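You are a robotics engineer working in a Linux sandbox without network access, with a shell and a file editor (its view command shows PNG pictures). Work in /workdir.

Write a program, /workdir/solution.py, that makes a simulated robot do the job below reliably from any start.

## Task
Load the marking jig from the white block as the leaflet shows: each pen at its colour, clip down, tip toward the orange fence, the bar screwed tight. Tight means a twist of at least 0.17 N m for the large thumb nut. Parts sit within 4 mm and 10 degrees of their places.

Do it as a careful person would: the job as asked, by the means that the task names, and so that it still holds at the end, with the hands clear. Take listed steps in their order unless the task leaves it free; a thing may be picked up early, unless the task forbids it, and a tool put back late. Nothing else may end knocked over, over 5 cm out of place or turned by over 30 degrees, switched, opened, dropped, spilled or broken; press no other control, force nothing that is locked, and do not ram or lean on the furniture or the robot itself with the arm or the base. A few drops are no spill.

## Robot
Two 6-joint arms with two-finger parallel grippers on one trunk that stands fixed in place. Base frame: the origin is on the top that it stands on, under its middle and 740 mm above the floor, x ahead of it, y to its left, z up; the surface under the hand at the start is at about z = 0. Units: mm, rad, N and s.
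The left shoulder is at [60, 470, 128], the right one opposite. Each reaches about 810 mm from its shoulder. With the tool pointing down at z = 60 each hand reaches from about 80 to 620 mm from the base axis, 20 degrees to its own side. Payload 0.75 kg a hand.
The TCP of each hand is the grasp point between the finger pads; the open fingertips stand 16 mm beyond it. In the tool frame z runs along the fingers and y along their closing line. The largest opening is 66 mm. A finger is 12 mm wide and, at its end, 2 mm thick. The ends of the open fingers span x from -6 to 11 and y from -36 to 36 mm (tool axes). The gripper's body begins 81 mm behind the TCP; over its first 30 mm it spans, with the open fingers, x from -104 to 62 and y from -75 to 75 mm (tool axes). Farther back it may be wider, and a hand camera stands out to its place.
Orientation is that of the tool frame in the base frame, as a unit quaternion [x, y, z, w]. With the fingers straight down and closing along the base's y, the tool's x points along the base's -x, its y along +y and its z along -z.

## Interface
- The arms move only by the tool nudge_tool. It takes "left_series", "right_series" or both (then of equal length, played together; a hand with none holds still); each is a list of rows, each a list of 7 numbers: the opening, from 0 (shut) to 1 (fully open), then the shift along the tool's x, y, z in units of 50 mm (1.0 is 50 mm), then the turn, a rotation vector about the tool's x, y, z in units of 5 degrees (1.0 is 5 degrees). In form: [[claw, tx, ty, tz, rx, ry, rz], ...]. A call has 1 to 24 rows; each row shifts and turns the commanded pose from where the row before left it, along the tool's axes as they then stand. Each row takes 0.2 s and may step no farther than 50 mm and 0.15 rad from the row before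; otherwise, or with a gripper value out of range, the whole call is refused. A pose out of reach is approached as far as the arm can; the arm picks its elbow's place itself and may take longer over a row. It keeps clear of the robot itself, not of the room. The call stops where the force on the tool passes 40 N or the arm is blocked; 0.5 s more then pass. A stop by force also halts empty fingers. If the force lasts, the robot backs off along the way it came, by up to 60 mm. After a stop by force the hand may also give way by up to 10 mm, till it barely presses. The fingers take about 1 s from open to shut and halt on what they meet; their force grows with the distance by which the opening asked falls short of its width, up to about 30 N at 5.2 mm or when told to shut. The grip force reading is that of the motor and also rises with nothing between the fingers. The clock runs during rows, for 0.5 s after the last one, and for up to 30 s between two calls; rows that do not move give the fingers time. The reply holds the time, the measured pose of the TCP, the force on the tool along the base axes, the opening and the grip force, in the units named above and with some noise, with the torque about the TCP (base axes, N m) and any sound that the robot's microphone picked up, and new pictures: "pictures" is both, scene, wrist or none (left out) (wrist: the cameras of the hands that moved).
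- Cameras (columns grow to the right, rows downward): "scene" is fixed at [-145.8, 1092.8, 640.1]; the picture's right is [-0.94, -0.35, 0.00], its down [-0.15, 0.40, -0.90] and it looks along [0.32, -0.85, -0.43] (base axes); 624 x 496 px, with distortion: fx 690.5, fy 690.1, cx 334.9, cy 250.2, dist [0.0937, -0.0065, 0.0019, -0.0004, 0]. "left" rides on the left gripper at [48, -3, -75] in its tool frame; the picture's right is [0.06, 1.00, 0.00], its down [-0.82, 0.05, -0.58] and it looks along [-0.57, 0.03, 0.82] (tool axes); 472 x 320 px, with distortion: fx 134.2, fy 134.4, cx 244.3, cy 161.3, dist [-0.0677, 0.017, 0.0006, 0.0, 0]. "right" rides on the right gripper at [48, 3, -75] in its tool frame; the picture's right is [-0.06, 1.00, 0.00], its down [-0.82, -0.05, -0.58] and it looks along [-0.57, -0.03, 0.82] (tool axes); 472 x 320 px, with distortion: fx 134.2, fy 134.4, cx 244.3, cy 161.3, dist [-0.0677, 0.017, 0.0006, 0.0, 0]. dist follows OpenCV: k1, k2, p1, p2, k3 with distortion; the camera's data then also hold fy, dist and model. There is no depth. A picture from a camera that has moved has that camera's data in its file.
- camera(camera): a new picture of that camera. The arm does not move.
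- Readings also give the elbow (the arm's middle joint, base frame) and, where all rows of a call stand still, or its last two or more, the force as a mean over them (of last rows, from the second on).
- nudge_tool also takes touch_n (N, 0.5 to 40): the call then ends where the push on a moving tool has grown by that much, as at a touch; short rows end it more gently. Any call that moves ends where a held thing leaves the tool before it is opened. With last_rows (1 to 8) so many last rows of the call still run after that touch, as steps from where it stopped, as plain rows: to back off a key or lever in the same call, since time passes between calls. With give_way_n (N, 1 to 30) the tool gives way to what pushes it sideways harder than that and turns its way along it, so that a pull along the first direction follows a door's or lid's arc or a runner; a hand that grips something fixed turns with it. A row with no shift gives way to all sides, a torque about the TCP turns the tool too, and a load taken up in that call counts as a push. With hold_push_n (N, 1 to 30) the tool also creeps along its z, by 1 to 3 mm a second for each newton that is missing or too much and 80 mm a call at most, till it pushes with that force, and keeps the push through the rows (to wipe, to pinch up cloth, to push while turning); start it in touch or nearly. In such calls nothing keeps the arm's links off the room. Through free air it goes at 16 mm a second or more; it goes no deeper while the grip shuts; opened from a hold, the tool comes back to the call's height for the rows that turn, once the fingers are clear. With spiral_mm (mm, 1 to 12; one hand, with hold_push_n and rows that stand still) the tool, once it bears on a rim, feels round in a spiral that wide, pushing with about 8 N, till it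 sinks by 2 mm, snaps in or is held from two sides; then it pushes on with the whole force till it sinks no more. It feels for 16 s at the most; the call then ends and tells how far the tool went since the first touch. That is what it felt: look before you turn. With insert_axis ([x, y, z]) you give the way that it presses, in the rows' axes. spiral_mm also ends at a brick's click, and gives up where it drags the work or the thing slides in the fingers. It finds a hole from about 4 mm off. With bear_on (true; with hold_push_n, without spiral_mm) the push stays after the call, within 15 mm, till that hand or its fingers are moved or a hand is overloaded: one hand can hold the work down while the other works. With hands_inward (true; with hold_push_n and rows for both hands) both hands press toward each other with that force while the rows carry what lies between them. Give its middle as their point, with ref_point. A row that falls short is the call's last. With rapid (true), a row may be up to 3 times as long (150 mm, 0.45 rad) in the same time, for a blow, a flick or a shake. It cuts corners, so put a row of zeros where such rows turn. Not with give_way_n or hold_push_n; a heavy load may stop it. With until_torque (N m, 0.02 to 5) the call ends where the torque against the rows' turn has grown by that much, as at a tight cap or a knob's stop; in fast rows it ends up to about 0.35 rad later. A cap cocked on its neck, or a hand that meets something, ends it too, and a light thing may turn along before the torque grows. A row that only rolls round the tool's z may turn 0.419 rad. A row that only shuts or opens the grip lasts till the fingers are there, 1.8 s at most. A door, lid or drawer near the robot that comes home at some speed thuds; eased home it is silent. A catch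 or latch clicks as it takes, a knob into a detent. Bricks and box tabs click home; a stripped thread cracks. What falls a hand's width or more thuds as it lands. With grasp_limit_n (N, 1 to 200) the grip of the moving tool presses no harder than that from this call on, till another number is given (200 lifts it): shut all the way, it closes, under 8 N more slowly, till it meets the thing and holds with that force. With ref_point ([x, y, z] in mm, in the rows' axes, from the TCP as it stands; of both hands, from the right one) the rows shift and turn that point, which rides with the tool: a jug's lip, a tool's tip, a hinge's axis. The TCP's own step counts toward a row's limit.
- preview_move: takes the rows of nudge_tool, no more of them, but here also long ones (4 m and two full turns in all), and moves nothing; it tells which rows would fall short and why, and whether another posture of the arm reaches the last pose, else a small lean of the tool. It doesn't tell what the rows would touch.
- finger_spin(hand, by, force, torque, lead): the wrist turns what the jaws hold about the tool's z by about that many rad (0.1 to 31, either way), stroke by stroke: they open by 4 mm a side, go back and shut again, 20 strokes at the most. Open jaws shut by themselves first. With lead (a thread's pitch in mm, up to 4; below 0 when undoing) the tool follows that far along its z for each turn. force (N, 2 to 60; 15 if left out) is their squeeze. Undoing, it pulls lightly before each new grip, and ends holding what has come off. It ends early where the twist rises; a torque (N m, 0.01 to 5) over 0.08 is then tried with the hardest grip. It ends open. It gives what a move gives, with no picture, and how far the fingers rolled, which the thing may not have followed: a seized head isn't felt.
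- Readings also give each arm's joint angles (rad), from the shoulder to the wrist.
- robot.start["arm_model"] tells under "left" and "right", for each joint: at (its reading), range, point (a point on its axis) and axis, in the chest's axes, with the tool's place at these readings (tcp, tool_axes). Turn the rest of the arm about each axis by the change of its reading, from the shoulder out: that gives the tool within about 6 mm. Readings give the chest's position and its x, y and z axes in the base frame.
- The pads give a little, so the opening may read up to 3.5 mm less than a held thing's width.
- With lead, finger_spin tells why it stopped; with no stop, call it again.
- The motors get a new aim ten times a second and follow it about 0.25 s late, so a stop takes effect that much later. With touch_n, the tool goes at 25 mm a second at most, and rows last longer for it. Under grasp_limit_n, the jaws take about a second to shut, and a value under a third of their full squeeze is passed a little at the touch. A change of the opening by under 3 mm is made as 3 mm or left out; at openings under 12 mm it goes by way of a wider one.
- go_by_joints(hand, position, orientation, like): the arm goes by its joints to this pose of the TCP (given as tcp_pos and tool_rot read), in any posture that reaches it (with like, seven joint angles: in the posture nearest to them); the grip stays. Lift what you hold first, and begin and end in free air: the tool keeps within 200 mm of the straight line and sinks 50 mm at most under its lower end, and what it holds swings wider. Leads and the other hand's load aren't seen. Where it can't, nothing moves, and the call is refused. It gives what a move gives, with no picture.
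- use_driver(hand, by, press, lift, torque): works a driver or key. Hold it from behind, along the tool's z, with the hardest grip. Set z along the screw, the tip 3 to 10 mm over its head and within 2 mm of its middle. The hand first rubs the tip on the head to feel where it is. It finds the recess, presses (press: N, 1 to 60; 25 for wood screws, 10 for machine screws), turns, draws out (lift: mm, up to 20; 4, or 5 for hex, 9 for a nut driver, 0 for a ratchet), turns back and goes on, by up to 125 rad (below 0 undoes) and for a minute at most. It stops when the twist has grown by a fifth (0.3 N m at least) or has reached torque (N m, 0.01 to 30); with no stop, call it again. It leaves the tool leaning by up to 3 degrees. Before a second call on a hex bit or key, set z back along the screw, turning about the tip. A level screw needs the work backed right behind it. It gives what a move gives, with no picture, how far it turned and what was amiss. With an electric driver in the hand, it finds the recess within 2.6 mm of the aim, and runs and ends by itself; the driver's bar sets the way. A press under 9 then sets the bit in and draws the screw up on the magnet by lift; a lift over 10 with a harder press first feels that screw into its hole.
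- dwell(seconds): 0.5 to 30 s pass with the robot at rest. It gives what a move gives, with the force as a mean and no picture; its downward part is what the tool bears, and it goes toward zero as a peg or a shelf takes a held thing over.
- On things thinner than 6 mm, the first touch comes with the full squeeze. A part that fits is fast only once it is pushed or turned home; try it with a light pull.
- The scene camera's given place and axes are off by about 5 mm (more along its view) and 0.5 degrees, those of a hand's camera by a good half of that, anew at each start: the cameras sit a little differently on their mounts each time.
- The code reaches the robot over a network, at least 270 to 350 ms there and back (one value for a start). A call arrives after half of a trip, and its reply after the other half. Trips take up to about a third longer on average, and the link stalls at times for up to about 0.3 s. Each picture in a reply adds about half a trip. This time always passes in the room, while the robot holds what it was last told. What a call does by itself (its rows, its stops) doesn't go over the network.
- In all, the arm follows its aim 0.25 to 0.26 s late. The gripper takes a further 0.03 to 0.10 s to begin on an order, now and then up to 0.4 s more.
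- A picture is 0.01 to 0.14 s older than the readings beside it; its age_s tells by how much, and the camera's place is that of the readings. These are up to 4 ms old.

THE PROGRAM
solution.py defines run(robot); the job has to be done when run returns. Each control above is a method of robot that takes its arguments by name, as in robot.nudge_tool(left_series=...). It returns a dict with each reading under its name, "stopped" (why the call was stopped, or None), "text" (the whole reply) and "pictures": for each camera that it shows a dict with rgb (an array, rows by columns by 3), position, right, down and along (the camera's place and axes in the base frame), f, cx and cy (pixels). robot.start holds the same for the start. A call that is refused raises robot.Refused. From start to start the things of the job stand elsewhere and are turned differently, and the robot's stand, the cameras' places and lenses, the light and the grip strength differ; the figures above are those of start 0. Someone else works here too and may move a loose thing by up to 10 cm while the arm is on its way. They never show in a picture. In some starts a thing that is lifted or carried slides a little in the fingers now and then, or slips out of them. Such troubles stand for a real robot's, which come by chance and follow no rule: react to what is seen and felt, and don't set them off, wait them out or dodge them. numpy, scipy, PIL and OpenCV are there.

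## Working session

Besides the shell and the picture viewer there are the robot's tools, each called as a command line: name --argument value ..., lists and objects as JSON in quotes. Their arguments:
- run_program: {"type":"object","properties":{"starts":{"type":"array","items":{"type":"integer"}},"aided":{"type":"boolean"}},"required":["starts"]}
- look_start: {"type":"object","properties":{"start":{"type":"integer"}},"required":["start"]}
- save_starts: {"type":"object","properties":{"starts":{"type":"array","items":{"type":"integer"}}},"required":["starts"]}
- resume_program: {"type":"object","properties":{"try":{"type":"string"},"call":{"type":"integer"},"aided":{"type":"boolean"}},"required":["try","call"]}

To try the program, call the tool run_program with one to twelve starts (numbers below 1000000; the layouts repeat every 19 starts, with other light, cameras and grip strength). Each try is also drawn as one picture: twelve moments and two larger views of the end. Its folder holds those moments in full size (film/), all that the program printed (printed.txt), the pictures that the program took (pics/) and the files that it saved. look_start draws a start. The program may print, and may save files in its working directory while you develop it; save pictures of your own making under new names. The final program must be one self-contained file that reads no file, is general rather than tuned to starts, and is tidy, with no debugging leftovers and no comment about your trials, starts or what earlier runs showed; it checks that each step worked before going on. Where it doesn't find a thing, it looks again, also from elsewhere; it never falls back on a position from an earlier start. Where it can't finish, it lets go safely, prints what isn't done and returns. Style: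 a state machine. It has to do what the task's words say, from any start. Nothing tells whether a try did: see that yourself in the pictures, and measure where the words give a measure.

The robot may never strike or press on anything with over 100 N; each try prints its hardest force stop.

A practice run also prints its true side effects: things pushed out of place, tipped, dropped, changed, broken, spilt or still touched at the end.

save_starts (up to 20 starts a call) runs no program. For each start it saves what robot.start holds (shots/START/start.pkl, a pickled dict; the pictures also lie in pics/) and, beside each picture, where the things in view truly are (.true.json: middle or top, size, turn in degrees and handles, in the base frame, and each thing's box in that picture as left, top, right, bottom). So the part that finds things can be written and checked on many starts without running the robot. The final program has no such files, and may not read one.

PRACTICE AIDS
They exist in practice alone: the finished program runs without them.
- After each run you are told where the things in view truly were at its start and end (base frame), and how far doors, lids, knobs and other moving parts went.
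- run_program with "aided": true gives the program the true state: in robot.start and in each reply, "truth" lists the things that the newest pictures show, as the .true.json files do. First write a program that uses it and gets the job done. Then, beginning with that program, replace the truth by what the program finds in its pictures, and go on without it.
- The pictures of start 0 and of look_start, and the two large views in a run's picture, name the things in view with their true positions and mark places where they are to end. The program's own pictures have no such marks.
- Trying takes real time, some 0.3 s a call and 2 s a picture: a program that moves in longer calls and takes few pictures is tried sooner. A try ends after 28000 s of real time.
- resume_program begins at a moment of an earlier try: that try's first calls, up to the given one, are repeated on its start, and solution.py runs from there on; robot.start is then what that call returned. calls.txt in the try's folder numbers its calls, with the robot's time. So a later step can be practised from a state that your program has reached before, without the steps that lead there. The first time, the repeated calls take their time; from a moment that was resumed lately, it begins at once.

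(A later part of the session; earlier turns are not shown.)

```bash
cd /workdir && ls && wc -l src/*.py && cat build.sh && cat src/a_geometry.py src/b_station.py
```

```text
__pycache__
build.sh
geo.py
kin.py
lib.py
model.py
old
pics
runs
shots
solution.py
src
start0
tmp
vis.py
   366 src/a_geometry.py
   182 src/b_station.py
   445 src/c_arm.py
   322 src/d_sight.py
    67 src/dev.py
   146 src/e_grips.py
   682 src/f_job.py
    47 src/x0.py
    65 src/x1.py
    59 src/x2.py
    43 src/x3.py
    43 src/x4.py
    12 src/x5.py
     7 src/x6.py
    38 src/x7.py
    22 src/x8.py
    36 src/x9.py
  2582 total
#!/bin/bash
cd /workdir
cat src/[a-f]_*.py src/dev.py > lib.py
cat lib.py "$@" > solution.py
python3 -m py_compile lib.py solution.py
"""Loads the marking jig: ten pens from the white block, then the clamp bar, then the two nuts.

All places are in the station frame, which is fixed to the jig: x runs from the colour strip to the
orange fence, y towards the white block, z up from the table. Each hand finds that frame with its
own camera by matching the edges of a solid model. Units are mm, rad, N and s.
"""
import contextlib
import copy
import itertools
from collections import Counter

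import cv2
import numpy as np
from scipy.ndimage import gaussian_filter1d
from scipy.spatial.transform import Rotation

X, Y, Z = np.eye(3)
DEG = np.pi / 180


class Trouble(Exception):
    """A step did not work out."""


# ----------------------------------------------------------------------------- geometry

def unit(v):
    v = np.asarray(v, float)
    return v / np.maximum(np.linalg.norm(v, axis=-1, keepdims=True), 1e-12)


def turn(vector):
    """Rotation matrix of a rotation vector."""
    return cv2.Rodrigues(np.asarray(vector, float))[0]


def heading(angle):
    return np.array([np.cos(angle), np.sin(angle), 0.0])


def wrap(angle, period=2 * np.pi):
    return (angle + period / 2) % period - period / 2


def spread(shift, angle):
    """Covariance of a pose from the deviations of its place (mm) and its turn (degrees)."""
    return np.diag(np.r_[np.ones(3) * shift, np.ones(3) * angle * DEG] ** 2)


class Pose:
    """A frame: its origin p and its axes, the columns of R."""

    def __init__(self, p, R=np.eye(3)):
        self.p = np.array(p, float)
        self.R = np.array(R, float)

    @staticmethod
    def from_axes(p, x, z):
        """The frame with this z axis whose x axis lies nearest to x."""
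        z = unit(z)
        y = unit(np.cross(z, x))
        return Pose(p, np.array([np.cross(y, z), y, z]).T)

    def __matmul__(self, other):
        return Pose(self.p + self.R @ other.p, self.R @ other.R)

    def inverse(self):
        return Pose(-self.R.T @ self.p, self.R.T)

    def outer(self, points):
        return np.asarray(points, float) @ self.R.T + self.p

    def inner(self, points):
        return (np.asarray(points, float) - self.p) @ self.R

    def moved(self, shift):
        return Pose(self.p + shift, self.R)

    def nudged(self, step):
        """Shifted by step[:3] and turned about its own origin by step[3:], in the outer axes."""
        return Pose(self.p + step[:3], turn(step[3:]) @ self.R)

    def minus(self, other):
        """The step that nudges the other pose onto this one."""
        return np.r_[self.p - other.p, Rotation.from_matrix(self.R @ other.R.T).as_rotvec()]


class Camera:
    """One picture with its lens, its pose and a mask of the pixels that are not hidden."""

    def __init__(self, picture):
        u, _, v = np.linalg.svd(np.array([picture[k] for k in ("right", "down", "along")], float).T)
        self.pose = Pose(picture["position"], u @ v)
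        self.focal = np.array([picture["f"], picture["fy"]], float)
        self.centre = np.array([picture["cx"], picture["cy"]], float)
        self.dist = np.array(picture["dist"], float)
        self.rgb = np.asarray(picture["rgb"], np.float32)
        self.mask = np.ones(self.rgb.shape[:2], np.float32)

    def at(self, pose):
        other = copy.copy(self)
        other.pose = pose
        return other

    def distort(self, xy):
        k1, k2, p1, p2, k3 = self.dist
        x, y = xy[..., 0], xy[..., 1]
        r2 = x * x + y * y
        gain = 1 + r2 * (k1 + r2 * (k2 + r2 * k3))
        return np.stack([x * gain + 2 * p1 * x * y + p2 * (r2 + 2 * x * x),
                         y * gain + p1 * (r2 + 2 * y * y) + 2 * p2 * x * y], -1)

    def project(self, points):
        local = self.pose.inner(points)
        depth = np.maximum(local[..., 2:], np.linalg.norm(local[..., :2], axis=-1, keepdims=True) / 3 + 1e-6)
        return self.distort(local[..., :2] / depth) * self.focal + self.centre

    def rays(self, pixels):
        seen = (np.asarray(pixels, float) - self.centre) / self.focal
        xy = seen.copy()
        for _ in range(25):
            xy += 0.6 * (seen - self.distort(xy))
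        return unit(np.concatenate([xy, np.ones_like(xy[..., :1])], -1) @ self.pose.R.T)

    def on_level(self, pixels, z):
        rays = self.rays(pixels)
        return self.pose.p + rays * (z - self.pose.p[2]) / rays[..., 2:]

    def read(self, pixels):
        """Colours at these pixels, and for each 1 where it is in plain view, else 0."""
        pixels = np.asarray(pixels, np.float32)
        shape = pixels.shape[:-1]
        grid = np.clip(pixels, -9, 9999).reshape(-1, shape[-1], 2)
        colours = cv2.remap(self.rgb, grid, None, cv2.INTER_CUBIC, borderMode=cv2.BORDER_REPLICATE)
        return colours.reshape(shape + (3,)), cv2.remap(self.mask, grid, None, cv2.INTER_NEAREST).reshape(shape)

    def hide(self, outline, margin=4):
        """Masks the inside of a closed outline in space."""
        outline = np.asarray(outline, float)
        share = np.linspace(0, 1, 8, endpoint=False)[:, None]
        points = outline[:, None] + share * (np.roll(outline, -1, 0) - outline)[:, None]
        polygon = [self.project(points.reshape(-1, 3)).round().astype(np.int32)]
        self.mask = self.mask.copy()
        cv2.fillPoly(self.mask, polygon, 0)
        cv2.polylines(self.mask, polygon, True, 0, 2 * margin)

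    def hide_prism(self, prism, margin=4):
        local = self.pose.inner(prism.corners)
        if local[:, 2].min() > 1:
            hull = cv2.convexHull((local[:, :2] / local[:, 2:]).astype(np.float32), returnPoints=False)
            self.hide(prism.corners[hull[:, 0]], margin)


# ----------------------------------------------------------------------------- solid models

PAINT = dict(table=(205, 198, 203), plate=(112, 108, 120), white=(250, 243, 238), orange=(225, 120, 45),
             blue=(50, 80, 180), red=(205, 45, 55), green=(45, 140, 70), black=(50, 47, 50),
             grey=(165, 160, 170), steel=(150, 145, 152), chrome=(200, 192, 190),
             brass=(175, 135, 62), bar=(90, 87, 95), hole=(12, 12, 12),
             yellow=(228, 185, 42))
UNSHADED = ("blue", "red", "green", "black", "grey", "chrome", "brass", "bar")


class Prism:
    """A convex polygon swept along a vector and scaled. Its edges are "all", "top" (the far face's) or "none"."""

    def __init__(self, base, sweep, paint, edges="all", taper=1.0):
        near = np.array(base, float)
        far, following = near + sweep + (taper - 1) * (near - near.mean(0)), np.roll(near, -1, 0)
        self.corners = np.vstack([near, far])
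        normals = unit(np.vstack([np.cross(following - near, far - near), [np.cross(*(near[1:3] - near[0]))] * 2]))
        anchors = np.vstack([near, near[:1], far[:1]])
        self.normals = normals * np.sign(((anchors - self.corners.mean(0)) * normals).sum(1))[:, None]
        self.offsets = (self.normals * anchors).sum(1)
        self.paint = paint
        lines = np.concatenate([np.stack(ends, 1) for ends in
                                ((far, np.roll(far, -1, 0)), (near, following), (near, far))])
        self.edges = lines[:dict(all=len(lines), top=len(near), none=0)[edges]]

    def placed(self, pose):
        other = copy.copy(self)
        other.corners, other.edges = pose.outer(self.corners), pose.outer(self.edges)
        other.normals = self.normals @ pose.R.T
        other.offsets = self.offsets + other.normals @ pose.p
        return other


def box(xs, ys, zs, paint, edges="all"):
    base = [(xs[i], ys[j], zs[0]) for i, j in ((0, 0), (1, 0), (1, 1), (0, 1))]
    return Prism(base, Z * (zs[1] - zs[0]), paint, edges)


def post(x, y, radius, zs, paint, edges="all", sides=12, taper=1.0):
    radius *= 2 / (1 + np.cos(np.pi / sides))
    base = [(x, y, zs[0]) + radius * heading(2 * np.pi * i / sides) for i in range(sides)]
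    return Prism(base, Z * (zs[1] - zs[0]), paint, edges, taper)


class Edges:
    """Points on edges as a camera should see them, with the change of colour across each (0: any)."""

    def __init__(self, camera, points, directions, contrast=None):
        self.camera, self.points, self.contrast = camera, points, contrast
        self.pixels = camera.project(points)
        self.along = unit(camera.project(points + 0.1 * unit(directions)) - self.pixels)
        self.across = self.along[:, ::-1] * (-1, 1)

    def subset(self, keep):
        other = copy.copy(self)
        for name in ("points", "pixels", "along", "across", "contrast"):
            setattr(other, name, getattr(self, name)[keep])
        return other

    def slopes(self, pivot):
        """How far each edge moves across itself as all points shift and turn about the pivot."""
        gradient = np.stack([((self.camera.project(self.points + 0.05 * axis) - self.pixels) * self.across).sum(1)
                             for axis in (X, Y, Z)], 1) / 0.05
        return np.c_[gradient, np.cross(self.points - pivot, gradient)]

    def responses(self, reach):
        """Offsets across the edges, half a pixel apart, and how well the picture steps there."""
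        offsets = np.arange(-reach, reach + 0.1, 0.5)
        line = self.pixels[:, None] + offsets[:, None] * self.across[:, None]
        reads = [self.camera.read(line + k * self.along[:, None]) for k in (-1, 0, 1)]
        steps = gaussian_filter1d(sum(r[0] for r in reads) / 3, 1.2, axis=1, order=1, mode="nearest") * 2
        signed = (steps * unit(self.contrast)[:, None]).sum(2)
        return offsets, np.where(self.contrast.any(1)[:, None], signed, np.linalg.norm(steps, axis=2)) / np.sqrt(3) * reads[1][1]


class Solids:
    """Prisms that hide one another; only those of `subject` give edges."""

    def __init__(self, subject, others=()):
        prisms = list(subject) + list(others)
        counts = [len(p.normals) for p in prisms]
        self.normals = np.vstack([p.normals for p in prisms]).astype(np.float32)
        self.offsets = np.concatenate([p.offsets for p in prisms]).astype(np.float32)
        self.first = np.cumsum([0] + counts[:-1])
        self.owner = np.repeat(np.arange(len(prisms)), counts)
        self.low, self.high = (np.array([end(p.corners, 0) for p in prisms]) for end in (np.min, np.max))
        shade = np.interp(self.normals[:, 2], [-1, 0, 0.7, 1], [0.4, 0.6, 0.88, 1])
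        shade[np.array([p.paint in UNSHADED for p in prisms])[self.owner]] = 0.95
        self.colours = np.array([PAINT[p.paint] for p in prisms])[self.owner] * shade[:, None]
        self.lines = np.concatenate([p.edges for p in subject])
        self.line_owner = np.repeat(np.arange(len(subject)), [len(p.edges) for p in subject])

    def cast(self, origin, rays):
        """For each ray the distance to the first prism, that prism and the face it meets."""
        slant = rays.astype(np.float32) @ self.normals.T
        slant[np.abs(slant) < 1e-7] = 1e-7
        reach = (self.offsets - origin.astype(np.float32) @ self.normals.T) / slant
        entries = np.where(slant < 0, reach, -1e9)
        enter = np.maximum.reduceat(entries, self.first, 1)
        leave = np.minimum.reduceat(np.where(slant > 0, reach, 1e9), self.first, 1)
        enter = np.where((enter <= leave) & (enter > 0), enter, 1e9)
        prism = enter.argmin(1)
        return enter.min(1), prism, np.where(self.owner == prism[:, None], entries, -2e9).argmax(1)

    def heights(self, places):
        """Height of the surface at each place; what stands higher than the block is left aside."""
        return np.maximum(50 - self.cast(places * (1, 1, 0) + 50 * Z, np.tile(-Z, (len(places), 1)))[0], 0)

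    def clearance(self, points):
        """A lower bound of each point's distance from the prisms, 30 at most; below 0 inside one."""
        near = ((points.min(0) < self.high + 30) & (points.max(0) > self.low - 30)).all(1)[self.owner]
        first = np.flatnonzero(np.diff(self.owner[near], prepend=-1))
        heights = self.normals[near] @ points.T.astype(np.float32) - self.offsets[near, None]
        return np.maximum.reduceat(heights, first).min(0, initial=30)

    def edges(self, camera, gap):
        """The visible edges that stand out, sampled about `gap` pixels apart."""
        eye = camera.pose.p
        starts, spans = self.lines[:, 0], self.lines[:, 1] - self.lines[:, 0]
        ranges = np.maximum(np.linalg.norm(starts + spans / 2 - eye, axis=1), 30)
        counts = np.minimum(np.linalg.norm(spans, axis=1) * camera.focal[0] / ranges / gap + 0.7, 80).astype(int)
        line = np.repeat(np.arange(len(counts)), counts)
        share = (np.arange(len(line)) - np.repeat(np.cumsum(counts) - counts, counts) + 0.5) / counts[line]
        points = starts[line] + share[:, None] * spans[line]
        pixels = camera.project(points)
        keep = (camera.read(pixels)[1] > 0) & (np.abs(pixels / camera.mask.shape[::-1] - 0.5) < 0.488).all(1)
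        line, points = line[keep], points[keep]
        edges = Edges(camera, points, spans[line])
        ranges = np.linalg.norm(points - eye, axis=1)
        hits = [self.cast(eye, camera.rays(edges.pixels + k * edges.across)) for k in (-1.3, -0.15, 0.15, 1.3)]
        own = [(prism == self.line_owner[line]) & (np.abs(far - ranges) < 3) for far, prism, _ in hits[1:3]]
        unhidden = np.minimum(hits[1][0], hits[2][0]) > ranges - 3
        colours = [self.colours[face] for _, _, face in hits]
        edges.contrast = colours[2] - colours[1]
        size = np.linalg.norm(edges.contrast, axis=1) / np.sqrt(3)
        even = np.maximum(np.abs(colours[0] - colours[1]), np.abs(colours[3] - colours[2])).max(1) < 0.4 * size
        return edges.subset((own[0] | own[1]) & unhidden & even & (size > 28)
                            & (np.maximum(hits[0][0], hits[3][0]) < 1e8))


class Match:
    """Finds the rigid step that lays model edges on a picture's edges.

    `sample(step, gap)` gives the edges after a step and the pivot that they turn about. The result is
    `step` with its covariance `cov`, the number of edge points `count` and the share `good` that fit.
    """

    def __init__(self, sample, prior, reach=0):
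        self.step, self.cov, self.count, self.good = np.zeros(6), prior, 0, 0.0
        self.prior = prior
        if reach:
            self.search(*sample(self.step, 7), reach)
        for width in (3, 1.5, 1):
            self.refine(*sample(self.step, 4), width)

    def search(self, edges, pivot, reach):
        """Random search over the prior, narrowing from blurred to sharp responses."""
        if len(edges.points) < 8:
            return
        slopes = edges.slopes(pivot)
        offsets, responses = edges.responses(reach)
        responses = np.clip(responses / 12, 0, 1)
        chance, cov = np.random.default_rng(0), self.prior
        for blur in (6, 4, 2.6, 1.6):
            ridges = (gaussian_filter1d(responses, blur, axis=1, mode="constant")
                      - 0.7 * gaussian_filter1d(responses, 3 * blur, axis=1, mode="constant"))
            steps = np.vstack([self.step, self.step + chance.normal(size=(3000, 6)) @ np.linalg.cholesky(cov).T])
            columns = np.clip(((steps @ slopes.T + reach) * 2).round().astype(int), 0, len(offsets) - 1)
            best = steps[np.argsort(-ridges[np.arange(len(slopes)), columns].mean(1))[:25]]
            self.step, cov = best[0], np.cov(best.T) + 1e-3 * self.prior

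    def refine(self, edges, pivot, width):
        """Robust least squares on the strongest response near each edge point."""
        self.count, self.good = len(edges.points), 0.0
        if self.count < 8:
            return
        slopes = edges.slopes(pivot)
        offsets, responses = edges.responses(7)
        inner = responses[:, 1:-1]
        peaks = np.sqrt(np.abs(inner)) * ((inner >= responses[:, :-2]) & (inner > responses[:, 2:]) & (inner > 3.5))
        rows, stiffness, step = np.arange(self.count), np.linalg.inv(self.prior), np.zeros(6)
        for _ in range(5):
            scores = peaks * np.exp(-0.5 * ((offsets[1:-1] - (slopes @ step)[:, None]) / width) ** 2)
            k = scores.argmax(1) + 1
            a, b, c = responses[rows, k - 1], responses[rows, k], responses[rows, k + 1]
            misses = offsets[k] + 0.25 * (a - c) / np.minimum(a - 2 * b + c, -1e-6) - slopes @ step
            weights = 4 * (scores.max(1) > 0) * np.clip(b / 15, 0, 1) / (1 + (misses / (0.35 * width)) ** 2)
            self.cov = np.linalg.inv((slopes.T * weights) @ slopes + stiffness)
            step += self.cov @ ((slopes.T * weights) @ misses - stiffness @ (self.step + step))
        self.step = self.step + step
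        self.edges, self.fits = edges, (np.abs(misses) < 0.7) & (weights > 0)
        self.good = self.fits.mean()


def locate_camera(camera, sample, prior, reach):
    """Corrects the camera's pose by the edges that `sample(camera, gap)` gives."""
    def view(step, gap):
        seen = camera.at(camera.pose.nudged(-step))
        return sample(seen, gap), seen.pose.p

    match = Match(view, prior, reach)
    return camera.at(camera.pose.nudged(-match.step)), match


def locate_thing(camera, shape, pose, others, prior, reach):
    """Corrects the pose of a thing of this shape that lies among other prisms."""
    def view(step, gap):
        place = pose.nudged(step)
        return Solids([p.placed(place) for p in shape], others).edges(camera, gap * 0.6), place.p

    match = Match(view, prior, reach)
    return pose.nudged(match.step), match


# ----------------------------------------------------------------------------- the station

COLOURS = ("blue", "red", "green", "grey", "black")     # in the order in which the leaflet loads them
PLATE_TOP = 11.8
SLOT_Y = 117.0 - 26.0 * np.arange(10)
STRIP_X = 220.2
WALL_X, FENCE_X = 239.1, 384.3
STUDS = {"left": np.array([347.1, 147.0, 0]), "right": np.array([347.1, -147.0, 0])}
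STUD_SHOULDER, STUD_TOP = 34.0, 58.0
BLOCK_TOP = 47.6
HOLES = [np.array([261.0 + 42 * column, y, 0]) for y in (231.0, 279.0) for column in range(5)]
PEN_RADIUS, PEN_HALF = 5.9, 70.0
PEN_STANDING_Z, PEN_LYING_Z = 76.0, 27.4
PEN_SHOULDER_Z = 134.0
BAR_SEAT = np.array([347.1, 0, 41.0])
BAR_HALF, NUT_HALF = 5.8, 7.5
NUT_STARTED_Z, NUT_HOME_Z = 60.5, 54.7
TAPE_Y = (-307.4, -292.0)


def fixtures():
    """The table with its tape, the jig, the block, the bar's rest and the nuts' tray."""
    parts = [box((-300, 900), (-900, 560), (-5, 0), "table", "none"),
             box((209.7, 396.7), (-159.5, 159.5), (0, PLATE_TOP), "plate"),
             box((233.3, WALL_X), (-130.5, 130.5), (PLATE_TOP, 29.2), "white"),
             box((FENCE_X, 392.2), (-130.5, 130.5), (PLATE_TOP, 34), "orange"),
             box((211, 229.5), (-130.3, 130.3), (PLATE_TOP, PLATE_TOP + 0.2), "white", "top"),
             box((235.1, 455.2), (209.8, 300.1), (0, BLOCK_TOP), "white"),
             box((40, 500), TAPE_Y, (0, 0.1), "yellow", "top"),
             box((245.3, 354.9), (-239.6, -200.1), (0, 7.7), "white"),
             box((438.1, 481.9), (-129.8, 129.8), (0, 5.5), "white")]
    parts += [box((438.1, 481.9), (y - 5.8, y + 5.8), (5.5, 15.6), "white") for y in (110, -110)]
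    parts += [post(x, -220, 2.2, (7.7, 20), "steel", "none", 6) for x in (270, 330)]
    tooth = np.array([(-11, PLATE_TOP), (-11, 22.1), (-4.1, 29.1), (4.1, 29.1), (11, 22.1), (11, PLATE_TOP)])
    half_tooth = np.vstack([tooth[:3], [(0.9, 29.1), (0.9, PLATE_TOP)]])
    outlines = [tooth + (y - 13, 0) for y in SLOT_Y[:-1]]
    outlines += [(half_tooth + (130, 0)) * (side, 1) for side in (1, -1)]
    for near, far in ((269.2, 283.2), (341.0, 353.1)):
        parts += [Prism([(near, y, z) for y, z in outline], X * (far - near), "white") for outline in outlines]
    for x, y, _ in STUDS.values():
        parts.append(post(x, y, 6.8, (PLATE_TOP, STUD_SHOULDER), "steel"))
        parts.append(post(x, y, 3, (STUD_SHOULDER, STUD_TOP), "steel", "none", 8))
        parts += [post(screw, np.sign(y) * 148, 4.9, (PLATE_TOP, 14), "black", sides=10) for screw in (225.2, 382.1)]
    return parts


def pen_shape(colour):
    """A pen about its middle, with z towards its tip and x towards its clip."""
    return [post(0, 0, PEN_RADIUS, (-55.7, 50.5), colour), post(0, 0, 2.7, (-PEN_HALF, -58.7), "chrome", sides=6),
            post(0, 0, 5.6, (-58.7, -55.7), "chrome", "none", 8), post(0, 0, 5.4, (50.5, PEN_HALF), "chrome", sides=8, taper=0.25)]


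# The bar about its middle, with y along it; the nut about its middle, with its collar towards -z.
BAR = [box((-9.8, 9.8), (-159.6, 159.6), (-5.6, 6), "bar")] + [post(0, y, 3.5, (6, 6.1), "hole", "top", 8) for y in (147, -147)]
NUT = [post(0, 0, 12.3, (-3.5, 7.5), "brass", sides=16), post(0, 0, 8.3, (-7.5, -3.5), "brass"),
       post(0, 0, 3, (-7.6, 7.6), "hole", sides=8)]
SHAPES = dict(bar=BAR, nut=NUT, pen=pen_shape("grey"), **{colour: pen_shape(colour) for colour in COLOURS})


def standing(hole, clip):
    """Pose of a pen that stands in this hole with its clip at this heading."""
    return Pose.from_axes(HOLES[hole] + Z * PEN_STANDING_Z, heading(clip), -Z)


def lying(slot):
    """Pose of a pen that lies in this slot as the leaflet shows."""
    return Pose.from_axes((FENCE_X - PEN_HALF - 2.3, SLOT_Y[slot], PEN_LYING_Z), -Z, X)


def upright(place):
    """Pose of a nut whose collar rests on this place."""
    return Pose(place + Z * NUT_HALF)


def started_nut(side):
    return Pose(STUDS[side] + Z * NUT_STARTED_Z)


def balanced(camera):
    """The camera's colours with the cast taken out, so that the table comes out at 1."""
    bright = camera.rgb[camera.mask > 0]
    bright = bright[bright.sum(1) >= np.percentile(bright.sum(1), 55)]
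    return np.median(bright, 0)


def tints(colours):
    """How strongly each balanced colour is orange, blue, red or green, from 0 to 1."""
    r, g, b = np.moveaxis(colours / (colours.max(-1, keepdims=True) + 0.08), -1, 0)
    return {name: np.clip(value, 0, 1) for name, value in dict(
        orange=np.minimum((g - b - 0.08) * 8, (r - g - 0.2) * 8), blue=(b - np.maximum(r, g) - 0.15) * 6,
        red=np.minimum((r - g - 0.3) * 6, (b - g + 0.16) * 12), green=(g - np.maximum(r, b) - 0.12) * 6).items()}


def rough_station(camera):
    """Pose of the station as this camera has it, by the fence, the dark plate and the coloured strip."""
    cell, middle = 4.0, np.array([305.0, 0, 20])
    steps = np.arange(-110, 111) * cell
    grid = np.stack(np.meshgrid(steps, steps, [0.0], indexing="ij"), -1)[:, :, 0]
    patch = np.s_[68:153, 68:153]
    x, y, _ = np.moveaxis(grid[patch] + middle, -1, 0)
    wanted = [(abs(x - 388) < 8) & (abs(y) < 130), (abs(x - STRIP_X) < 10) & (abs(y) < 130),
              (abs(x - 312) < 24) & (abs(y) < 155) | (abs(x - 254) < 10) & (abs(y) < 155)]
    wanted = [(w / w.sum()).astype(np.float32) for w in wanted]
    white, best = balanced(camera), (-1.0, None)
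    for yaw in np.arange(-32, 33, 4) * DEG:
        frame = Pose(middle, turn(Z * yaw))
        colours, visible = camera.read(camera.project(frame.outer(grid)))
        tint = tints(colours / white)
        shade = (colours / white).mean(-1)
        found = [2 * tint["orange"], 1.5 * (tint["blue"] + tint["red"] + tint["green"]),
                 0.5 * ((shade < 0.75) & (shade > 0.15))]
        score = sum(cv2.matchTemplate((f * visible).astype(np.float32), w, cv2.TM_CCORR) for f, w in zip(found, wanted))
        i, j = np.unravel_index(score.argmax(), score.shape)
        if score[i, j] > best[0]:
            best = score[i, j], frame @ Pose(np.array([i - 68, j - 68, 0]) * cell - middle)
    return best[1]


class Thing:
    """A pen, the bar or a nut. Its seat is ("hole", n), ("slot", n), ("stud", side), ("studs", 0) or None."""

    def __init__(self, kind, pose, colour=None, seat=None):
        self.kind, self.pose, self.colour, self.seat = kind, pose, colour, seat

    def prisms(self, pose=None):
        return [prism.placed(pose or self.pose) for prism in SHAPES[self.colour or self.kind]]


class Station:
    """What is known of the things at the station."""

    def __init__(self):
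        self.fixtures = fixtures()
        self.strip = []                     # colour that each slot asks for
        self.things = []                    # loose things whose place is known and that no hand holds
        self.easel = Pose((466, 0, 0))      # foot of the leaflet's easel; until it is seen, as near as it can be

    def all(self, kind):
        return [thing for thing in self.things if thing.kind == kind]

    def at(self, *seat):
        return next((thing for thing in self.things if thing.seat == seat), None)

    def free_holes(self):
        return [hole for hole in range(len(HOLES)) if not self.at("hole", hole)]

    def fixed(self):
        patches = [box((STRIP_X - 6.8, STRIP_X + 6.8), (y - 9.8, y + 9.8), (PLATE_TOP, PLATE_TOP + 0.3),
                       colour.replace("grey", "table"), "top") for y, colour in zip(SLOT_Y, self.strip)]
        return self.fixtures + patches

    def loose(self, but=None):
        return [prism for thing in self.things if thing is not but for prism in thing.prisms()]

    def prisms(self, but=None):
        return self.fixed() + self.loose(but)

    def obstacles(self, but=None):
        """All that a hand must keep off, with the neighbouring station and both leaflets."""
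        wedge = np.array([(0, 0, 0), (204, 0, 280), (330, 0, 0)])
        return self.prisms(but) + [Prism(wedge - Y * 330, Y * 660, "white").placed(self.easel),
                                   Prism(wedge + (485, -380, 0), Y * -500, "white"),
                                   box((222, 440), (-800, -355), (0, 35), "white"),
                                   box((240, 420), (-800, -377), (0, 110), "white")]

    def locate(self, camera, prior, reach):
        return locate_camera(camera, Solids(self.fixed(), self.loose()).edges, prior, reach)

    def find(self, camera):
        """Locates a camera that knows nothing of where the station stands."""
        camera = camera.at(rough_station(camera).inverse() @ camera.pose)
        orbit = np.eye(6)
        orbit[:3, 3:] = np.cross(np.eye(3), camera.pose.p - (305, 0, 20)).T
        fits = []
        for shift in (0, 20, -20, 40, -40):     # the teeth repeat, so a fit may be a slot off
            seen = camera.at(camera.pose.moved(Y * shift))
            for prior in (spread(7, 3), spread(3, 1.5)):
                seen, match = self.locate(seen, orbit @ prior @ orbit.T, 24)
            fits.append((seen, match))
        return max(fits, key=lambda fit: fit[1].good * fit[1].count ** 0.25)
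```

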